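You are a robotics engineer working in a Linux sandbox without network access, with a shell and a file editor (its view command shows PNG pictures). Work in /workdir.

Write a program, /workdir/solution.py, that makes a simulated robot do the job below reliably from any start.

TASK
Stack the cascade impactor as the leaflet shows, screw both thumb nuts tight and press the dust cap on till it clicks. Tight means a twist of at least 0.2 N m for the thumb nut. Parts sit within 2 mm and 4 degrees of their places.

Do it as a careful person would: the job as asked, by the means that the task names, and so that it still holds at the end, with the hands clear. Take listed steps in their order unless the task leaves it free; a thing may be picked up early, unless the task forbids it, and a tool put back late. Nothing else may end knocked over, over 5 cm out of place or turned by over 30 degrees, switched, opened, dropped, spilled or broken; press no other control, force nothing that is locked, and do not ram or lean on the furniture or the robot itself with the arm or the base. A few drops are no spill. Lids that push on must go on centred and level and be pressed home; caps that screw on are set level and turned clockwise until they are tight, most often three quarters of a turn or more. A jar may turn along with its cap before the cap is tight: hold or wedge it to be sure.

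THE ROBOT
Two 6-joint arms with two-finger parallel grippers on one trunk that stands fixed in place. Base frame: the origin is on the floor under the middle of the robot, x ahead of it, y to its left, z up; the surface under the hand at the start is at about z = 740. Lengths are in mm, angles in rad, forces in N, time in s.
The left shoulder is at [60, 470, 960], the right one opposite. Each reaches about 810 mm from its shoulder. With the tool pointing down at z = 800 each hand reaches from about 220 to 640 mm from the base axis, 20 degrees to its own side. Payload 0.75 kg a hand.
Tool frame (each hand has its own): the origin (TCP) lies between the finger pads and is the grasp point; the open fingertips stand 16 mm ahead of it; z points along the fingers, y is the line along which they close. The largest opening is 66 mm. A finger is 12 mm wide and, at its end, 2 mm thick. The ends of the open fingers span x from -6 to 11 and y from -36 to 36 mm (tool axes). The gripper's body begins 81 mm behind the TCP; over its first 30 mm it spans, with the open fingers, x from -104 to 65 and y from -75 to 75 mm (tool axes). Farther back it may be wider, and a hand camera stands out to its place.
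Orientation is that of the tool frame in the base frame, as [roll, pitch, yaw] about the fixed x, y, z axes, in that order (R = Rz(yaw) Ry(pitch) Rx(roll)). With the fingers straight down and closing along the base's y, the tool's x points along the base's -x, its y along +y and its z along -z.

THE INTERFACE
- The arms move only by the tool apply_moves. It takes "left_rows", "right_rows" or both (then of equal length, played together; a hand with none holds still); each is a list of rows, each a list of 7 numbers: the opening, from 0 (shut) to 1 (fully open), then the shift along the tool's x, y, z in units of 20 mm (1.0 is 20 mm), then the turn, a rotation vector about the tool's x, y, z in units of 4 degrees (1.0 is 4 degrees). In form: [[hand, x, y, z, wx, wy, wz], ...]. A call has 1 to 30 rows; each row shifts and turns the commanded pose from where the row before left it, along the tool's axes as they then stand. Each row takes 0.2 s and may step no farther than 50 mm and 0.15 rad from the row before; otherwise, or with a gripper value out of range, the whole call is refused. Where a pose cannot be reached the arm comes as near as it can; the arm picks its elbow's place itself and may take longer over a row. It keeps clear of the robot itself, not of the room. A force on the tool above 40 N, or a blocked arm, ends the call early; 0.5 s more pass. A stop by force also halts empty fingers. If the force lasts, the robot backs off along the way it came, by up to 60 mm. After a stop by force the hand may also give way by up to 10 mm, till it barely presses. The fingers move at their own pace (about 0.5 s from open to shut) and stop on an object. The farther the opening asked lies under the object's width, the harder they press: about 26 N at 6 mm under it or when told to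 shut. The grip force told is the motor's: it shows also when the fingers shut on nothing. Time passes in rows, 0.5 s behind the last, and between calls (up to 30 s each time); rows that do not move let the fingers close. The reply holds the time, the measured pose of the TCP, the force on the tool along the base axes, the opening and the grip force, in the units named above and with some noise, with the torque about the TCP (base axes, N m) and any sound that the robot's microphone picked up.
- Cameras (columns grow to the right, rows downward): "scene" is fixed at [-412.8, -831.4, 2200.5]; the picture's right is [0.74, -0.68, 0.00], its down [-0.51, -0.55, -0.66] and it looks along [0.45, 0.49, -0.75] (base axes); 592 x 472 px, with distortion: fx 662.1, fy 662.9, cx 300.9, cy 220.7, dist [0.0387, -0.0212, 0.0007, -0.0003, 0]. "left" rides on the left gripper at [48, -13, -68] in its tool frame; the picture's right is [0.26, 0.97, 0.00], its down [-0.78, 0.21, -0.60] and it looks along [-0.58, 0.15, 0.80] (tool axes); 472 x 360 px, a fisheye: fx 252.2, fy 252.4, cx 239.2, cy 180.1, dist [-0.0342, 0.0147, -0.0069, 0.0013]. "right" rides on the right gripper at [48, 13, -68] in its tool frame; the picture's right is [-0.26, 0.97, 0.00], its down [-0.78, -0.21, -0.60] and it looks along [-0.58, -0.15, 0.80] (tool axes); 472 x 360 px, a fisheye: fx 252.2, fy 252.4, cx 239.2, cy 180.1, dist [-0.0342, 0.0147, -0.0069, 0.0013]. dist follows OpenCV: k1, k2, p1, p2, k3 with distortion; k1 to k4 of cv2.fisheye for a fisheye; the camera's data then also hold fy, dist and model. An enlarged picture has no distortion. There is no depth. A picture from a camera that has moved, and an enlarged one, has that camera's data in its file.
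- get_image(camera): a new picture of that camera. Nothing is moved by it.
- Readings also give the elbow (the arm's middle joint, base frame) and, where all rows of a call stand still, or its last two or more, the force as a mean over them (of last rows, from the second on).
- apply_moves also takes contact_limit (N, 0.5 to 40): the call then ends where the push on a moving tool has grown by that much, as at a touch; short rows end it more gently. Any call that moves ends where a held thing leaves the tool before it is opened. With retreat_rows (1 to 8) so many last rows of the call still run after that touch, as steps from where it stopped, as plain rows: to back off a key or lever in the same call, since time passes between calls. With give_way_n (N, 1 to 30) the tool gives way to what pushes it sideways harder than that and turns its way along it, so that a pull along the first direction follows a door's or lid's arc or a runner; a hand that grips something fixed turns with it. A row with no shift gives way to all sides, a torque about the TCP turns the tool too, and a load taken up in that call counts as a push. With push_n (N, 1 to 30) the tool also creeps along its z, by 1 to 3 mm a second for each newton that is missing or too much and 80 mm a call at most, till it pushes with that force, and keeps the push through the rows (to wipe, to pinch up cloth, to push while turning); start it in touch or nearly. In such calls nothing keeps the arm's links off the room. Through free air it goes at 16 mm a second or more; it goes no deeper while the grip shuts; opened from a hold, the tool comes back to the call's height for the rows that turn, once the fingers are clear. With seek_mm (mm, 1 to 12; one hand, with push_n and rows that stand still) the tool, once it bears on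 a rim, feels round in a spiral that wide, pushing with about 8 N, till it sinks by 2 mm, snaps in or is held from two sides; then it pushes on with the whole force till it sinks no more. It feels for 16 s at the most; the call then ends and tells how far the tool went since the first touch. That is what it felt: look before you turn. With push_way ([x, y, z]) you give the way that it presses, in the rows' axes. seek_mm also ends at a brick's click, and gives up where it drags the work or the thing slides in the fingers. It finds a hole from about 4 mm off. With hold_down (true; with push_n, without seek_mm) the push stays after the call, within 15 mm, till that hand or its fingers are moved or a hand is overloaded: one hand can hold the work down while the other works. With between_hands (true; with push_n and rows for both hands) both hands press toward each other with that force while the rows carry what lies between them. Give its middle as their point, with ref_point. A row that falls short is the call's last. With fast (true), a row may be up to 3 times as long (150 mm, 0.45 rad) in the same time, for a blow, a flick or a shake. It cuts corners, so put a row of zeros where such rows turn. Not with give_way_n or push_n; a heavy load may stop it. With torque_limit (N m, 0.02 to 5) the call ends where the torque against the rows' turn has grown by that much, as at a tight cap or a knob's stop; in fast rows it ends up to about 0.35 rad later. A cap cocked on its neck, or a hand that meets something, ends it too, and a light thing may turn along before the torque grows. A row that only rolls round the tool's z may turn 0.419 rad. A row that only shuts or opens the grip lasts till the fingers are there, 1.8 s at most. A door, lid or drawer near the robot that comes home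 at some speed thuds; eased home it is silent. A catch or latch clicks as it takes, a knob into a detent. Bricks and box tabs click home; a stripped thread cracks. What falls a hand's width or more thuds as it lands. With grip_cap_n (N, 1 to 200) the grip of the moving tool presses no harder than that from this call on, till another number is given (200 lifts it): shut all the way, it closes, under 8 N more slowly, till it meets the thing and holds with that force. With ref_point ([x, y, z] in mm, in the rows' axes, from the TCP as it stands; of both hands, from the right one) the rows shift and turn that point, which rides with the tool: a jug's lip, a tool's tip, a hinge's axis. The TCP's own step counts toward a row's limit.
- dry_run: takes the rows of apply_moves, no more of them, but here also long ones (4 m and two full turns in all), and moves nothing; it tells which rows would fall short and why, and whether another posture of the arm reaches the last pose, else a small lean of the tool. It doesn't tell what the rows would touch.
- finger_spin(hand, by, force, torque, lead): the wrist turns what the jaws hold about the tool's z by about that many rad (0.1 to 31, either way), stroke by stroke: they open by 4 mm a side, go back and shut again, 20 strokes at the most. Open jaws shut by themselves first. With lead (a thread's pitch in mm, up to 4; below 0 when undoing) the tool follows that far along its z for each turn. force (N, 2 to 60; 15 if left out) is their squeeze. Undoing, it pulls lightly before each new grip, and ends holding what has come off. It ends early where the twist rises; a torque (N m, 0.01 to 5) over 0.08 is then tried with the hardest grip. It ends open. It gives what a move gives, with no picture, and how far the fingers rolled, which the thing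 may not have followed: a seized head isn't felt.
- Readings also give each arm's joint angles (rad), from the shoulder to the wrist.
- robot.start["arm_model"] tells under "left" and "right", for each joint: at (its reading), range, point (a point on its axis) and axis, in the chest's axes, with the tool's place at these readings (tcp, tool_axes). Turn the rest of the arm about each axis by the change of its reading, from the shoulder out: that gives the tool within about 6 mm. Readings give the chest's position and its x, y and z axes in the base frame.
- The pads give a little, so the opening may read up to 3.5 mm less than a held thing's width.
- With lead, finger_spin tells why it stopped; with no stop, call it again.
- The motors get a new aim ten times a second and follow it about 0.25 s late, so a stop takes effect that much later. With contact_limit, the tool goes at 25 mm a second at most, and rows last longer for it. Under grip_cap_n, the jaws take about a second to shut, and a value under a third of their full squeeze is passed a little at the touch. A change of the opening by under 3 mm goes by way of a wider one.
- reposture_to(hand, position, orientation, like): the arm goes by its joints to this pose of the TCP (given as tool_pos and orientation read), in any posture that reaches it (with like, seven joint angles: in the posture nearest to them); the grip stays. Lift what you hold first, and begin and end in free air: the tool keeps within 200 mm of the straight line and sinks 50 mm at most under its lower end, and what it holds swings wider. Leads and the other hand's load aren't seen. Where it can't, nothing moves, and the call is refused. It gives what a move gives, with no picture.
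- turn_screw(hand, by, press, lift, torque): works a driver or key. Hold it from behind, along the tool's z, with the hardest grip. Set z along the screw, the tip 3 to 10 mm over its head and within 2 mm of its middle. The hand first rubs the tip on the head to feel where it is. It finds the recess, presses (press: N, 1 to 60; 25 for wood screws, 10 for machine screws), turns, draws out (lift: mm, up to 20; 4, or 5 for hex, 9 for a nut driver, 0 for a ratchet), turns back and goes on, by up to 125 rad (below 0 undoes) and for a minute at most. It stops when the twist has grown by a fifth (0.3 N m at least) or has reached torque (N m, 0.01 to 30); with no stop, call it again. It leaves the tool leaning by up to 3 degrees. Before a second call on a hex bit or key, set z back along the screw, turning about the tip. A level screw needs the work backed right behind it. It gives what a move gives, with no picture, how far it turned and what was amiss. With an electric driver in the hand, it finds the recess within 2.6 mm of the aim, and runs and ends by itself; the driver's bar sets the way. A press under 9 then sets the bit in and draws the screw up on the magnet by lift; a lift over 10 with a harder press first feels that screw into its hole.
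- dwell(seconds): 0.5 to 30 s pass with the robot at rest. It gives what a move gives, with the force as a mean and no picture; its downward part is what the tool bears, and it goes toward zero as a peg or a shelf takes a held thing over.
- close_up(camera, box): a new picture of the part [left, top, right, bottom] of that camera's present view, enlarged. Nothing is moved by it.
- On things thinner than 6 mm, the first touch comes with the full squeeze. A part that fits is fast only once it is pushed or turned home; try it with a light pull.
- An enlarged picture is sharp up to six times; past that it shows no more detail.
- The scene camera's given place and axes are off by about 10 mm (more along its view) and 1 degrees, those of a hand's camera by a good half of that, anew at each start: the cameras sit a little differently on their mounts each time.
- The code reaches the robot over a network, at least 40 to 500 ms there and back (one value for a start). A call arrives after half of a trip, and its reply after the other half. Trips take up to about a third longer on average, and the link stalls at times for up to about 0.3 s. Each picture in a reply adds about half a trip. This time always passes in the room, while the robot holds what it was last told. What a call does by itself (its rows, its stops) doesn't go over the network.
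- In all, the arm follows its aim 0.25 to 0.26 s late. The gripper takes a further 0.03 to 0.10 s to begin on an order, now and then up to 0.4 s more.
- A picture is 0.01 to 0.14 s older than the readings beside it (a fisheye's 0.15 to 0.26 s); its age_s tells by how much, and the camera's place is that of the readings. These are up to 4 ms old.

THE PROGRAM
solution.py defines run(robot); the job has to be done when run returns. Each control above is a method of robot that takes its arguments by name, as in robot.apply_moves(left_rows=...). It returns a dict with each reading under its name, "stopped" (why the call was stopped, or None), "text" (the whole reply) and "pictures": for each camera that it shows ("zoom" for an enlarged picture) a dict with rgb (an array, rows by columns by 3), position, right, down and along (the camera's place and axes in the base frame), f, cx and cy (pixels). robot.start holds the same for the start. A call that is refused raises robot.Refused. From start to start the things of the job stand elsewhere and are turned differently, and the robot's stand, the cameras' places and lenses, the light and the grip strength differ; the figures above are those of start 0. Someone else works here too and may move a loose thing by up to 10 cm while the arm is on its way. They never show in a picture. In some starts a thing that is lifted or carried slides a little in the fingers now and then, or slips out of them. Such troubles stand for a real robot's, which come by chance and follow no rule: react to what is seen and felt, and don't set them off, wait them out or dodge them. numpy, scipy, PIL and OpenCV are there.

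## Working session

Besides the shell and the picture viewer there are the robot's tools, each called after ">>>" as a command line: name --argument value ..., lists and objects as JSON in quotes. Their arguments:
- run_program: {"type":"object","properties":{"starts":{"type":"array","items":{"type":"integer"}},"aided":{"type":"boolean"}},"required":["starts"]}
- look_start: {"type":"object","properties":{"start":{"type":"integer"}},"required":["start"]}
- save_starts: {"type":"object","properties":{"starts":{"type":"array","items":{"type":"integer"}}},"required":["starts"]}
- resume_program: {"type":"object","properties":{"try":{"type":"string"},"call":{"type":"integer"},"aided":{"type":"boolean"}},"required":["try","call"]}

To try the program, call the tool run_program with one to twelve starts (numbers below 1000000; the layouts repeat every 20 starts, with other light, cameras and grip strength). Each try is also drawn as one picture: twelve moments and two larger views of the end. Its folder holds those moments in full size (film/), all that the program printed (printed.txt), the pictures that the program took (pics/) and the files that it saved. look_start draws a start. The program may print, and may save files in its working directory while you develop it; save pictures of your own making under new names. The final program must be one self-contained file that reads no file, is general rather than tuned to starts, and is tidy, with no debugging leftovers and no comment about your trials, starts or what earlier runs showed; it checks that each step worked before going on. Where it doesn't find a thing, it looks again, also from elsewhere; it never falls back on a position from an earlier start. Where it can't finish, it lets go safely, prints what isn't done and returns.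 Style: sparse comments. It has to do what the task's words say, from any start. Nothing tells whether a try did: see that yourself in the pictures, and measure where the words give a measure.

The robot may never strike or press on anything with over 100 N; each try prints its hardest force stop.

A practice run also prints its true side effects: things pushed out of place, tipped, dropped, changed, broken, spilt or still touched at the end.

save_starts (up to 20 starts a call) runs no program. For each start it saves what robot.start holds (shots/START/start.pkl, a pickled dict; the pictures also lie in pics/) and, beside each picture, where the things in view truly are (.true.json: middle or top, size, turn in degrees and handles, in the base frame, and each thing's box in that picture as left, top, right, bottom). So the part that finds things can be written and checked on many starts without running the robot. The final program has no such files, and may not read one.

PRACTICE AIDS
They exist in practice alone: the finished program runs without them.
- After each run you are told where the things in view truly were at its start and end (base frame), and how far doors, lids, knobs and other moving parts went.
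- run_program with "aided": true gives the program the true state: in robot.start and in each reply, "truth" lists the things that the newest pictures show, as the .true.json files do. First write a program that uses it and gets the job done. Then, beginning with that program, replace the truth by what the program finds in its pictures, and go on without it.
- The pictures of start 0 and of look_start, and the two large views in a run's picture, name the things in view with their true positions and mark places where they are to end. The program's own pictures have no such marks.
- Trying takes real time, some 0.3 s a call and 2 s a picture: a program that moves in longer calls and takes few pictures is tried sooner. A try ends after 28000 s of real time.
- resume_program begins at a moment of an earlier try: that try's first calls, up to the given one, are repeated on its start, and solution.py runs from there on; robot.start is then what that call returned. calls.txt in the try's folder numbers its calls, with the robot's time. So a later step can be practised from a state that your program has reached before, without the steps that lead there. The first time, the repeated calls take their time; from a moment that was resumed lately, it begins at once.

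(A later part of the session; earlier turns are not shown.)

```bash
cd /workdir && ls && wc -l src/*.py && cat src/a_geom.py src/b_cam.py src/c_kin.py src/d_shapes.py
```

```text
__pycache__
dev.py
harness.py
mont.py
pics
res.py
runs
shots
show.py
solution.py
src
start0
tmp
tr.py
   33 src/a_geom.py
   53 src/b_cam.py
   65 src/c_kin.py
  181 src/d_shapes.py
  125 src/e_fit.py
  118 src/f_colour.py
  286 src/g_world.py
  139 src/h_arm.py
   99 src/i_plan.py
  220 src/j_hand.py
  174 src/k_job.py
  230 src/l_fit.py
 1723 total
import numpy as np
from scipy.spatial.transform import Rotation

UP = np.array([0.0, 0.0, 1.0])


def rot(v):
    return Rotation.from_rotvec(v).as_matrix()


def rotvec(R):
    return Rotation.from_matrix(R).as_rotvec()


def unit(v):
    v = np.asarray(v, float)
    return v / np.maximum(np.linalg.norm(v, axis=-1, keepdims=True), 1e-12)


def frame(R=None, p=(0, 0, 0)):
    T = np.eye(4)
    if R is not None:
        T[:3, :3] = R
    T[:3, 3] = p
    return T


def inv(T):
    return frame(T[:3, :3].T, -T[:3, :3].T @ T[:3, 3])


def apply(T, P):
    return np.asarray(P, float) @ T[:3, :3].T + T[:3, 3]
from a_geom import *
import cv2


class View:
    """A picture with its lens; points are in the camera's frame (x right, y down, z ahead)."""

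    def __init__(self, pic):
        self.rgb = np.ascontiguousarray(pic['rgb'], np.uint8)
        self.h, self.w = self.rgb.shape[:2]
        self.f = np.array([pic['f'], pic.get('fy', pic['f'])], float)
        self.c = np.array([pic['cx'], pic['cy']], float)
        self.model = pic.get('model')
        self.dist = np.array(pic.get('dist', np.zeros(5)), float)
        self.told = frame(rot(rotvec(np.c_[pic['right'], pic['down'], pic['along']])), pic['position'])
        self.pose = self.told

    def project(self, P):
        P = np.asarray(P, float)
        k = self.dist
        if self.model == 'fisheye':
            r = np.maximum(np.hypot(P[..., 0], P[..., 1]), 1e-9)
            t = np.minimum(np.arctan2(r, P[..., 2]), 1.6)
            s = t * t
            m = P[..., :2] * (t * (1 + s * (k[0] + s * (k[1] + s * (k[2] + s * k[3])))) / r)[..., None]
        else:
            m = P[..., :2] / np.maximum(P[..., 2:], 1.0)
            if self.model == 'radial':
                s = np.minimum((m * m).sum(-1, keepdims=True), 1.0)
                m = m * (1 + s * (k[0] + s * (k[1] + s * k[4])))
        return m * self.f + self.c

    def ray(self, uv):
        m = (np.asarray(uv, float) - self.c) / self.f
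        d = np.maximum(np.linalg.norm(m, axis=-1, keepdims=True), 1e-9)
        k, t = self.dist, d
        if self.model == 'fisheye':
            for _ in range(6):
                s = t * t
                t = d / (1 + s * (k[0] + s * (k[1] + s * (k[2] + s * k[3]))))
            return np.concatenate([m / d * np.sin(t), np.cos(t)], -1)
        if self.model == 'radial':
            for _ in range(6):
                s = t * t
                t = d / (1 + s * (k[0] + s * (k[1] + s * k[4])))
        return unit(np.concatenate([m / d * t, np.ones_like(d)], -1))

    def pixel(self, P):
        return self.project(apply(inv(self.pose), P))

    def on_level(self, uv, z):
        d = self.ray(uv) @ self.pose[:3, :3].T
        return self.pose[:3, 3] + d * ((z - self.pose[2, 3]) / np.minimum(d[..., 2:], -1e-3))
from a_geom import *

UPPER_ARM, FOREARM, HAND_LENGTH = np.array([59.5, 0.0, 300.0]), 300.0, 199.8
Q_LOW = np.array([-3.05, -1.81, 0.035, -3.05, -1.83, -3.05])
Q_HIGH = np.array([3.05, 1.22, 3.10, 3.05, 2.19, 3.05])
SHOULDER = {'left': np.array([60.0, 470.0, 960.0]), 'right': np.array([60.0, -470.0, 960.0])}


def rot_y(a):
    c, s = np.cos(a), np.sin(a)
    return np.array([[c, 0, s], [0, 1, 0], [-s, 0, c]])


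def rot_z(a):
    c, s = np.cos(a), np.sin(a)
    return np.array([[c, -s, 0], [s, c, 0], [0, 0, 1]])


def leaning(heading, lean):
    """Tool axes with the fingers pointing `lean` off straight down, toward `heading`."""
    return rot_z(heading) @ rot_y(np.pi - lean)


def forward(side, q):
    R = rot_z(q[0]) @ rot_y(q[1])
    elbow = SHOULDER[side] + R @ UPPER_ARM
    R = R @ rot_y(q[2])
    wrist = elbow + FOREARM * R[:, 2]
    R = R @ rot_z(q[3]) @ rot_y(q[4]) @ rot_z(q[5])
    return frame(R, wrist + HAND_LENGTH * R[:, 2])


def elbow_of(side, q):
    return SHOULDER[side] + rot_z(q[0]) @ rot_y(q[1]) @ UPPER_ARM


def inverse(side, T, near=None, margin=0.0):
    """Joint angles for a tool pose (nearest to `near` if given), or None if out of reach."""
    w = T[:3, 3] - HAND_LENGTH * T[:3, 2] - SHOULDER[side]
    d, upper = np.linalg.norm(w), np.linalg.norm(UPPER_ARM)
    if not 120 < d < upper + FOREARM - 0.5 - 100 * margin:
        return None
    line = np.arctan2(np.hypot(w[0], w[1]), w[2])
    q0 = np.arctan2(w[1], w[0])
    q1 = line - np.arccos((upper**2 + d**2 - FOREARM**2) / (2 * upper * d)) - np.arctan2(UPPER_ARM[0], UPPER_ARM[2])
    pitch = line + np.arccos((FOREARM**2 + d**2 - upper**2) / (2 * FOREARM * d))
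    M = (rot_z(q0) @ rot_y(pitch)).T @ T[:3, :3]
    q = np.array([q0, q1, pitch - q1, np.arctan2(M[1, 2], M[0, 2]),
                  np.arccos(np.clip(M[2, 2], -1, 1)), np.arctan2(M[2, 1], -M[2, 0])])
    options = [q]
    if near is not None:
        options.append(q * [1, 1, 1, 1, -1, 1] - np.pi * np.sign(q) * [0, 0, 0, 1, 0, 1])
        options = [min(options, key=lambda o: np.abs(o - near).sum())]
    q = options[0]
    return q if np.all(q > Q_LOW + margin) and np.all(q < Q_HIGH - margin) else None


def joint_axes(side, q):
    """Each joint's axis and a point on it."""
    R = rot_z(q[0]) @ rot_y(q[1] + q[2])
    elbow = elbow_of(side, q)
    wrist = elbow + FOREARM * R[:, 2]
    W = R @ rot_z(q[3]) @ rot_y(q[4])
    return (np.array([UP, R[:, 1], R[:, 1], R[:, 2], W[:, 1], W[:, 2]]),
            np.array([SHOULDER[side], SHOULDER[side], elbow, wrist, wrist, wrist]))
from b_cam import *

SIGHT_STEPS = 0.6 * 1.3 ** np.arange(20)


def circle(x, y, z, r, weight=1.0):
    a = np.linspace(0, 2 * np.pi, int(16 + 2.6 * r), endpoint=False)
    c, s, o = np.cos(a), np.sin(a), np.ones_like(a)
    return np.c_[x + r * c, y + r * s, z * o, -s, c, 0 * o, weight * o]


def segment(a, b, weight=1.0, spacing=2.5):
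    a, b = np.array(a, float), np.array(b, float)
    n = int(max(2, np.linalg.norm(b - a) / spacing))
    t = (np.arange(n)[:, None] + 0.5) / n
    return np.c_[a + t * (b - a), np.tile(unit(b - a), (n, 1)), np.full(n, weight)]


def beyond(*excess):
    """Signed distance from a box, given by how far a point lies beyond each pair of its faces."""
    excess = np.array(excess)
    return np.linalg.norm(np.maximum(excess, 0), axis=0) + np.minimum(excess.max(0), 0)


def distance(solids, P):
    return np.min([s.distance(P) for s in solids], 0)


class Turned:
    """A solid of revolution: its profile (r, z) and the circles (r, z, weight) that show on it."""

    def __init__(self, profile, circles, at=(0, 0)):
        self.profile, self.at = np.array(profile, float), np.array(at, float)
        self.fixed = np.vstack([circle(*at, z, r, w) for r, z, w in circles])
        size = (self.profile.max(0) * 10).astype(int) + 5
        self.section = np.zeros(size[::-1], np.uint8)
        cv2.fillPoly(self.section, [np.round(self.profile * 10).astype(np.int32) + [0, 2]], 1)
        self.section = cv2.erode(self.section, np.ones((3, 3), np.uint8)).astype(bool)

    def edges(self, eye):
        out = [self.fixed]
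        d = eye[:2] - self.at
        for (r0, z0), (r1, z1) in zip(self.profile, self.profile[1:]):
            if r0 == r1 and z1 - z0 > 2.5 and np.linalg.norm(d) > r0 + 1:
                for s in (-1, 1):
                    a = np.arctan2(d[1], d[0]) + s * np.arccos(r0 / np.linalg.norm(d))
                    x, y = self.at + r0 * np.array([np.cos(a), np.sin(a)])
                    out.append(segment((x, y, z0), (x, y, z1), spacing=max(1.0, (z1 - z0) / 30)))
        return np.vstack(out)

    def hides(self, P, D, reach):
        Q = P[:, :2] - self.at
        nearest = -(Q * D[:, :2]).sum(1) / np.maximum((D[:, :2] ** 2).sum(1), 1e-6)
        t = np.c_[np.tile(SIGHT_STEPS, (len(P), 1)), np.maximum(nearest, 0.6)]
        t = np.minimum(t, reach[:, None])
        r = np.hypot(Q[:, :1] + t * D[:, :1], Q[:, 1:] + t * D[:, 1:2])
        rows = np.clip(np.round((P[:, 2:] + t * D[:, 2:]) * 10).astype(int) + 2, 0, len(self.section) - 1)
        return self.section[rows, np.minimum(np.round(r * 10).astype(int), self.section.shape[1] - 1)].any(1)

    def distance(self, P):
        r = np.linalg.norm(P[..., :2] - self.at, axis=-1)
        return np.min([beyond(r - max(r0, r1), np.abs(P[..., 2] - (z0 + z1) / 2) - (z1 - z0) / 2)
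                       for (r0, z0), (r1, z1) in zip(self.profile, self.profile[1:]) if z1 > z0], 0)


class Slab:
    """A flat bar on z = 0 with holes (x, r) along its middle."""

    def __init__(self, length, width, height, holes=()):
        self.half, self.height, self.holes = np.array([length, width]) / 2, height, holes
        corners = [self.half * s for s in ((1, 1), (-1, 1), (-1, -1), (1, -1))]
        out = []
        for a, b in zip(corners, corners[1:] + corners[:1]):
            out += [segment((*a, height), (*b, height)), segment((*a, 0), (*b, 0), 0.4),
                    segment((*a, 0), (*a, height), 0.7)]
        out += [circle(x, 0, height, r, 0.6) for x, r in holes]
        self.fixed = np.vstack(out)

    def edges(self, eye):
        return self.fixed

    def hides(self, P, D, reach):
        X = P[:, None] + np.minimum(SIGHT_STEPS, reach[:, None])[..., None] * D[:, None]
        inside = np.all(np.abs(X[..., :2]) < self.half - 0.1, -1) & (X[..., 2] > 0.1) & (X[..., 2] < self.height - 0.1)
        for x, r in self.holes:
            inside &= np.hypot(X[..., 0] - x, X[..., 1]) > r + 0.1
        return inside.any(1)

    def distance(self, P):
        x, y, z = np.moveaxis(np.abs(P - [0, 0, self.height / 2]), -1, 0)
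        return beyond(x - self.half[0], y - self.half[1], z - self.height / 2)


class Placed:
    """Solids set at a pose within a larger assembly."""

    def __init__(self, solids, pose):
        self.solids, self.pose, self.back = solids, pose, inv(pose)

    def edges(self, eye):
        E = np.vstack([s.edges(apply(self.back, eye)) for s in self.solids])
        return np.c_[apply(self.pose, E[:, :3]), E[:, 3:6] @ self.pose[:3, :3].T, E[:, 6]]

    def hides(self, P, D, reach):
        return np.any([s.hides(apply(self.back, P), D @ self.pose[:3, :3], reach) for s in self.solids], 0)

    def distance(self, P):
        return distance(self.solids, apply(self.back, P))


FINGERTIP = 15.6
# Sections of a finger: distance from the tip, x from and to, y from and to (beyond half the gap).
FINGER = np.array([[0, -1.2, 8.6, 0, 2], [14, -6.2, 11.5, 1.4, 8.2], [28, -11.2, 14.4, 2.8, 14.3],
                   [45, -17.2, 18, 4.5, 21.8], [52, -20.5, 21, 5, 25], [58, -24, 26, 5.3, 27],
                   [68, -29, 29.5, 6.3, 28.5], [76, -27, 27, 7, 29], [90, -21, 21, 7, 29]])


class Fingers:
    """Both fingers in the tool's frame."""

    def __init__(self, gap):
        self.half = max(gap, 0) / 2

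    def corner(self, section, x, y, side):
        row = FINGER[section]
        return row[1 + x], side * (self.half + row[3 + y]), FINGERTIP - row[0]

    def sections(self, side):
        return np.array([[self.corner(k, x, y, side) for x in (0, 1) for y in (0, 1)] for k in range(len(FINGER))])

    def edges(self, eye):
        lines = (((0, 1, 0), (0, 0, 0)), ((0, 0, 0), (3, 0, 0)), ((0, 1, 1), (2, 1, 1)))
        return np.vstack([segment(self.corner(*a, side), self.corner(*b, side), spacing=1.0)
                          for side in (-1, 1) for a, b in lines])

    def hides(self, P, D, reach):
        return np.zeros(len(P), bool)


class SolidFingers(Fingers):
    def hides(self, P, D, reach):
        t = np.maximum(reach[:, None] - np.arange(15, 125, 3.0), 0)
        X = P[:, None] + t[..., None] * D[:, None]
        s, y = FINGERTIP - X[..., 2], np.abs(X[..., 1]) - self.half
        x0, x1, y0, y1 = (np.interp(s, FINGER[:, 0], FINGER[:, k]) for k in range(1, 5))
        return ((s > -1) & (X[..., 0] > x0 - 1) & (X[..., 0] < x1 + 1) & (y > y0 - 0.3) & (y < y1 + 1)).any(1)


def unhidden(solids, P, eye):
    reach = np.linalg.norm(eye - P, axis=1)
    D = (eye - P) / reach[:, None]
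    return ~np.any([s.hides(P, D, reach) for s in solids], 0)


def ring(h, marks=()):
    return [Turned([(0, 0), (19.5, 0), (20.5, 1), (20.5, SPIGOT), (24.5, SPIGOT), (25, SPIGOT + 0.5), (25, h - 0.5),
                    (24.5, h), (22.2, h), (21, h - 1.2), (21, h - 5.5), (0, h - 5.5)],
                   [(24.9, h - 0.4, 1), (24.9, SPIGOT + 0.4, 0.7), (22.2, h, 0.5), (21, h - 1.2, 0.5),
                    (21, h - 5.5, 0.3), *[(r, h - 5.5, 1) for r in marks]])]


SPIGOT, CUP_TOP = 5.0, 40.0
ROD_OFFSET, ROD_SHOULDER, ROD_TOP = 48.0, 169.0, 189.0
RODS = [Turned([(0, 14), (6.5, 14), (6.5, ROD_SHOULDER), (3.9, ROD_SHOULDER), (3.9, ROD_TOP - 1), (3, ROD_TOP),
                (0, ROD_TOP)], [(6.5, 14, 1), (6.5, ROD_SHOULDER, 1), (3.3, ROD_TOP, 1)], (s * ROD_OFFSET, 0))
        for s in (-1, 1)]
SHAPES = {
    'filter': ring(16, [18]),
    'plate': ring(16, [13.5]),
    'stage': ring(19),
    'cone': [Turned([(0, 0), (19.5, 0), (20.5, 1), (20.5, SPIGOT), (25, SPIGOT), (25, 14.2), (19, 17.5), (13, 20.7),
                     (7, 24), (7, 54), (6, 55), (0, 55)], [(25, SPIGOT, 0.7), (25, 14.2, 1), (6.7, 54.3, 1)])],
    'nut': [Turned([(4.3, 0), (7.9, 0), (7.9, 5.8), (13.4, 5.8), (13.4, 14.2), (12.6, 15), (4.3, 15)],
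                   [(13.2, 14.5, 1), (4.3, 15, 1.5), (13.4, 6.1, 0.7)])],
    'cap': [Turned([(0, 0), (10, 0), (10, 13.8), (8.8, 15), (0, 15)], [(10, 0, 1), (9.7, 14.2, 1)])],
    'yoke': [Slab(124, 26, 9, [(-ROD_OFFSET, 5.5), (0, 8.7), (ROD_OFFSET, 5.5)])],
    'base': [Slab(139.8, 89.8, 13.6),
             Turned([(0, 13), (25, 13), (25, CUP_TOP - 0.5), (24.5, CUP_TOP), (22.2, CUP_TOP), (21, CUP_TOP - 1.2),
                     (21, CUP_TOP - 5.5), (0, CUP_TOP - 5.5)],
                    [(25, 14, 1), (24.9, CUP_TOP - 0.4, 1), (21.3, CUP_TOP - 1, 0.3)]), *RODS],
}
```

```bash
cd /workdir && cat src/e_fit.py src/f_colour.py
```

```text
from d_shapes import *
from collections import namedtuple

Fit = namedtuple('Fit', 'pose information slope match shown')


def sample(image, uv):
    uv = np.asarray(uv, np.float32)
    flat = uv.reshape(-1, uv.shape[-2], 2)
    out = cv2.remap(image, flat[..., 0], flat[..., 1], cv2.INTER_LINEAR, borderMode=cv2.BORDER_REPLICATE)
    return out.reshape(uv.shape[:-1] + image.shape[2:])


def nudge(T, d):
    return frame(rot(d[3:]) @ T[:3, :3], T[:3, 3] + d[:3])


def difference(A, B):
    return np.r_[A[:3, 3] - B[:3, 3], rotvec(A[:3, :3] @ B[:3, :3].T)]


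def spread(shift, turn):
    return np.diag(np.square(np.r_[np.broadcast_to(shift, 3), np.broadcast_to(turn, 3)]))


class EdgeView(View):
    """A picture prepared for laying models over its edges."""

    def __init__(self, pic):
        super().__init__(pic)
        self.smooth = cv2.GaussianBlur(self.rgb.astype(np.float32), (0, 0), 0.7)
        tone = np.log(self.smooth + 25)
        gx, gy = cv2.Sobel(tone, -1, 1, 0) / 8, cv2.Sobel(tone, -1, 0, 1) / 8
        power = (gx * gx + gy * gy).sum(-1)
        self.grain = np.dstack([(gx * gx - gy * gy).sum(-1), 2 * (gx * gy).sum(-1)]) / (power + 0.004)[..., None]
        self.inside = np.zeros((self.h, self.w), np.uint8)
        self.inside[3:-3, 3:-3] = 1
        if self.model == 'fisheye':
            v, u = np.mgrid[:self.h, :self.w]
            self.inside[np.hypot(u - self.c[0], v - self.c[1]) > 0.98 * self.f[0]] = 0
        self.blockers = []

    def shows(self, uv):
        k = np.round(uv).astype(int)
        return self.inside[np.clip(k[..., 1], 0, self.h - 1), np.clip(k[..., 0], 0, self.w - 1)] > 0

    def model_edges(self, solids, T):
        """The edge points of a model that this picture can show, and their share of all that face it."""
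        eye = apply(inv(T), self.pose[:3, 3])
        E = np.vstack([s.edges(eye) for s in solids])
        E = E[unhidden(solids, E[:, :3], eye)]
        whole = max(E[:, 6].sum(), 1)
        P = apply(inv(self.pose) @ T, E[:, :3])
        E = E[self.shows(self.project(P)) & (P[:, 2] > 10)]
        for others, B in self.blockers:
            to_blocker = inv(self.pose @ B) @ T
            E = E[unhidden(others, apply(to_blocker, E[:, :3]), apply(to_blocker, eye))]
        return E, E[:, 6].sum() / whole

    def trace(self, E, T):
        """Pixels and unit normals of model edges."""
        M = inv(self.pose) @ T
        uv = self.project(apply(M, E[:, :3]))
        along = self.project(apply(M, E[:, :3] + 0.2 * E[:, 3:6])) - uv
        return uv, unit(along[:, ::-1] * [1, -1])

    def search(self, solids, T, reach, scales=(1.0,)):
        """Slides the model over the picture; gives the best score and the pose moved there."""
        E = self.model_edges(solids, T)[0]
        E = E[::len(E) // 150 + 1]
        uv, n = self.trace(E, T)
        origin = self.pixel(T[:3, 3])
        wanted = (np.c_[n[:, 0] ** 2 - n[:, 1] ** 2, 2 * n[:, 0] * n[:, 1]] * E[:, 6:]).astype(np.float32)
        pad = 2 * reach + 1
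        grain = np.pad(self.grain * self.inside[..., None], ((pad, pad), (pad, pad), (0, 0)))
        windows = np.lib.stride_tricks.sliding_window_view(grain, (pad, pad), (0, 1))
        best = (-1.0, T)
        for scale in scales:
            k = np.round(origin + (uv - origin) * scale).astype(int) + pad - reach
            k = np.clip(k, 0, [self.w + pad, self.h + pad])
            total = np.einsum('ncvu,nc->vu', windows[k[:, 1], k[:, 0]], wanted)
            v, u = np.unravel_index(total.argmax(), total.shape)
            score = total[v, u] / (E[:, 6].sum() + 5)
            if score > best[0]:
                far = np.linalg.norm(T[:3, 3] - self.pose[:3, 3]) / scale
                best = (score, frame(T[:3, :3], apply(self.pose, self.ray(origin + [u - reach, v - reach]) * far)))
        return best

    def nearest_edges(self, uv, n, width):
        steps = np.arange(-int(5 * width) - 3, int(5 * width) + 4) * 0.5
        line = sample(self.smooth, uv[:, None] + steps[:, None] * n[:, None])
        rise = line[:, 2:] - line[:, :-2]
        level = line[:, 2:-2] + 25
        a, b, c = (np.linalg.norm(r / level, axis=-1) for r in (rise[:, :-2], rise[:, 1:-1], rise[:, 2:]))
        place = steps[2:-2] + 0.25 * (a - c) / np.minimum(a - 2 * b + c, -1e-6)
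        strength = np.where((b >= a) & (b > c), b * b / (b * b + 0.004), 0)
        pick = np.arange(len(uv)), (strength * np.sqrt(b) * np.exp(-0.5 * (steps[2:-2] / width) ** 2)).argmax(1)
        offset = np.clip(place[pick], steps[0], steps[-1])
        g = unit(sample(self.grain, uv + offset[:, None] * n))
        aligned = g[:, 0] * (n[:, 0] ** 2 - n[:, 1] ** 2) + g[:, 1] * 2 * n[:, 0] * n[:, 1]
        return offset, strength[pick] * np.clip(2 * aligned - 0.8, 0, 1)

    def fit(self, solids, T, slack, prior=None, widths=(2.5, 1.5, 1, 1)):
        """Refines a pose on the edges; slack is the covariance of the prior pose (base axes)."""
        prior = T if prior is None else prior
        pull = np.linalg.inv(slack)
        for k, width in enumerate(widths):
            if k % 2 == 0:
                E, shown = self.model_edges(solids, T)
            if len(E) < 15:
                return Fit(T, np.zeros((6, 6)), np.zeros(6), 0.0, 0.0)
            uv, n = self.trace(E, T)
            offset, strength = self.nearest_edges(uv, n, width)
            arm = E[:, :3] @ T[:3, :3].T
            G = np.stack([((self.pixel(arm + T[:3, 3] + 0.1 * e) - uv) * n).sum(1) * 10 for e in np.eye(3)], 1)
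            J = np.c_[G, np.cross(arm, G)]
            miss = offset
            for _ in range(4):
                w = E[:, 6] * strength / (1 + (miss / (0.6 * width)) ** 2) ** 2
                H = (J * w[:, None]).T @ J
                step = np.linalg.solve(H + pull, J.T @ (w * offset) + pull @ difference(prior, T))
                miss = offset - J @ step
            T = nudge(T, step)
        met = E[:, 6] * np.minimum(2 * strength, 1) * np.exp(-0.5 * (miss / width) ** 2)
        return Fit(T, H, J.T @ (w * miss), met.sum() / E[:, 6].sum(), shown)
from e_fit import *
from c_kin import *

TABLE = 740.0
LEAFLET_HALF_WIDTH, LEAFLET_HEIGHT, LEAFLET_LEAN = 210.0, 296.0, np.radians(15)
CELL = 2.0
GRID_X, GRID_Y = np.arange(150, 780, CELL), np.arange(-640, 640, CELL)
GRID = np.stack(np.meshgrid(GRID_X, GRID_Y, indexing='ij'), -1)
# Hue range (degrees) and saturation range in log colour ratios, balanced on the mat.
HUES = {'mat': (185, 255, 0.09, 0.25), 'green': (202, 240, 0.25, 9), 'teal': (160, 200, 0.2, 9),
        'blue': (100, 155, 0.25, 9), 'purple': (40, 90, 0.2, 9), 'red': (340, 380, 0.28, 9),
        'orange': (300, 335, 0.4, 9), 'yellow': (255, 300, 0.23, 9), 'beige': (272, 320, 0.09, 0.23)}


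class Plan:
    """A picture laid flat on the table, with each cell sorted by colour."""

    def __init__(self, view, height=12.0):
        uv = view.pixel(np.dstack([GRID, np.full(GRID.shape[:2], TABLE + height)]))
        eye = view.pose[:3, 3]
        self.seen = view.shows(uv) & (sample(view.uncovered, uv) > 0)
        self.seen &= np.linalg.norm(GRID - eye[:2], axis=-1) < 1.5 * (eye[2] - TABLE)
        tone = np.log(sample(view.smooth, uv) + 6)
        tint, light = tone[..., ::2] - tone[..., 1:2], tone.max(-1)
        mat_tint, mat_light = np.array([-0.17, -0.12]), 5.0
        for width in (0.11, 0.06, 0.04):
            like = self.seen & (np.linalg.norm(tint - mat_tint, axis=-1) < width)
            if like.sum() > 200:
                mat_tint, mat_light = np.median(tint[like], 0), np.median(light[like])
        tint = tint - mat_tint - [0.125, 0.105]
        hue, vivid = np.degrees(np.arctan2(tint[..., 1], tint[..., 0])), np.linalg.norm(tint, axis=-1)
        self.colour = {name: self.seen & ((hue - a) % 360 < b - a) & (vivid > low) & (vivid <= high)
                       for name, (a, b, low, high) in HUES.items()}
        dark = light < mat_light - 0.7
        self.colour['black'] = self.seen & dark & (vivid < 0.2)
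        self.colour['grey'] = self.seen & ~dark & (vivid < 0.09)

    def spots(self, zones):
        """Places where every zone (colours, inner and outer radius, share wanted) is met, best first."""
        masks = [np.any([self.colour[c] for c in zone[0].split()], 0) for zone in zones]
        reach = int(zones[0][2] / CELL) * 2 + 1
        score = 1.0 * (cv2.blur(masks[0] * 1.0, (reach, reach)) > 0.1)
        for mask, (_, inner, outer, share) in zip(masks, zones):
            k = np.arange(60)
            radii = np.sqrt(np.linspace(inner**2, outer**2, len(k))) / CELL
            i, j = np.nonzero(score)
            probes = (np.clip(i[:, None] + np.round(radii * np.cos(2.4 * k)).astype(int), 0, len(GRID_X) - 1),
                      np.clip(j[:, None] + np.round(radii * np.sin(2.4 * k)).astype(int), 0, len(GRID_Y) - 1))
            seen = self.seen[probes].mean(1)
            found = mask[probes].mean(1) / (seen + 0.05)
            score[i, j] *= np.where((found > share) & (seen > 0.55), found, 0)
        score = cv2.GaussianBlur(score, (0, 0), 1.5)
        out = []
        while score.max() > 0.005 and len(out) < 6:
            out.append(GRID[np.unravel_index(score.argmax(), score.shape)])
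            score[np.linalg.norm(GRID - out[-1], axis=-1) < 30] = 0
        return out

    def covered(self, near, reach, radius):
        """Places near a point around which no mat shows."""
        free = cv2.distanceTransform((~cv2.medianBlur(self.colour['mat'].astype(np.uint8), 5).astype(bool)).astype(np.uint8),
                                     cv2.DIST_L2, 3) * CELL
        merit = (self.seen & (free > radius) & (free < radius + 20)) * (reach - np.linalg.norm(GRID - near, axis=-1))
        out = []
        while merit.max() > 0 and len(out) < 8:
            out.append(GRID[np.unravel_index(merit.argmax(), merit.shape)])
            merit[np.linalg.norm(GRID - out[-1], axis=-1) < 18] = 0
        return out

    def bars(self):
        """Middles and directions of long teal patches."""
        count, labels = cv2.connectedComponents(self.colour['teal'].astype(np.uint8))
        out = []
        for k in np.flatnonzero(np.bincount(labels.ravel(), minlength=count) * CELL**2 > 1500):
            if k:
                middle, size, angle = cv2.minAreaRect(GRID[labels == k].astype(np.float32))
                if 105 < max(size) < 150 and min(size) < 45:
                    out.append((np.array(middle), np.radians(angle + 90 * (size[1] > size[0]))))
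        return out


def find_leaflet(plans):
    """The leaflet's pose, from the strip of mat that it hides in every picture."""
    mat = sum(p.colour['mat'] * 1.0 for p in plans) / np.clip(sum(p.seen * 1.0 for p in plans), 1, 3)
    mat = np.minimum(mat, 1).astype(np.float32)
    x, y = np.mgrid[-40:41, -125:126] * CELL
    found = []
    for yaw in np.radians(np.arange(-10, 11, 2)):
        depth, across = x * np.cos(yaw) + y * np.sin(yaw), np.abs(y * np.cos(yaw) - x * np.sin(yaw))
        under = (depth > 0) & (depth < 40) & (across < LEAFLET_HALF_WIDTH)
        around = (depth > -25) & (depth < 40) & (across < LEAFLET_HALF_WIDTH + 25)
        score = cv2.filter2D(mat, -1, (around - 3.0 * under).astype(np.float32), borderType=cv2.BORDER_CONSTANT)
        found.append((score.max(), yaw, *GRID[np.unravel_index(score.argmax(), score.shape)]))
    _, yaw, x, y = max(found)
    return frame(rot_z(yaw), (x, y, TABLE))


Kind = namedtuple('Kind', 'solids count zones radius height width tip_height')


def stage(colour):
    return Kind(SHAPES['stage'], 1, [(colour, 0, 14, 0.6), (colour, 16, 23, 0.6), ('mat', 34, 42, 0.35)], 25, 19, 50, 6.5)


KINDS = {
    'red stage': stage('red'), 'blue stage': stage('blue'), 'yellow stage': stage('yellow'),
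    'filter holder': Kind(SHAPES['filter'], 1, [('purple', 19, 25, 0.5), ('mat', 34, 42, 0.35)], 25, 16, 50, 5.5),
    'green stage': stage('green'),
    'yoke bar': Kind(SHAPES['yoke'], 1, None, 63, 9, 26, 2.0),
    'dust cap': Kind(SHAPES['cap'], 1, [('orange', 0, 8, 0.6), ('mat', 20, 27, 0.45)], 10, 15, 20, 4.0),
    'base': Kind(SHAPES['base'], 1, [('black', 0, 24, 0.35), ('grey', 34, 44, 0.35), ('mat', 85, 100, 0.3)],
                 84, ROD_TOP, 0, 0),
    'inlet cone': Kind(SHAPES['cone'], 1, [('black', 0, 23, 0.6), ('mat', 34, 42, 0.35)], 25, 55, 50, 5.0),
    'collection plate': Kind(SHAPES['plate'], 4, [('beige', 0, 10, 0.5), ('grey black', 16, 24, 0.3),
                                                  ('mat', 34, 42, 0.35)], 25, 16, 50, 5.5),
    'thumb nut': Kind(SHAPES['nut'], 2, [('yellow beige', 6, 12, 0.5), ('mat', 21, 28, 0.5)], 13.5, 15, 27, 5.0),
}
LANDMARKS = ('red stage', 'blue stage', 'yellow stage', 'green stage', 'filter holder', 'yoke bar')
```

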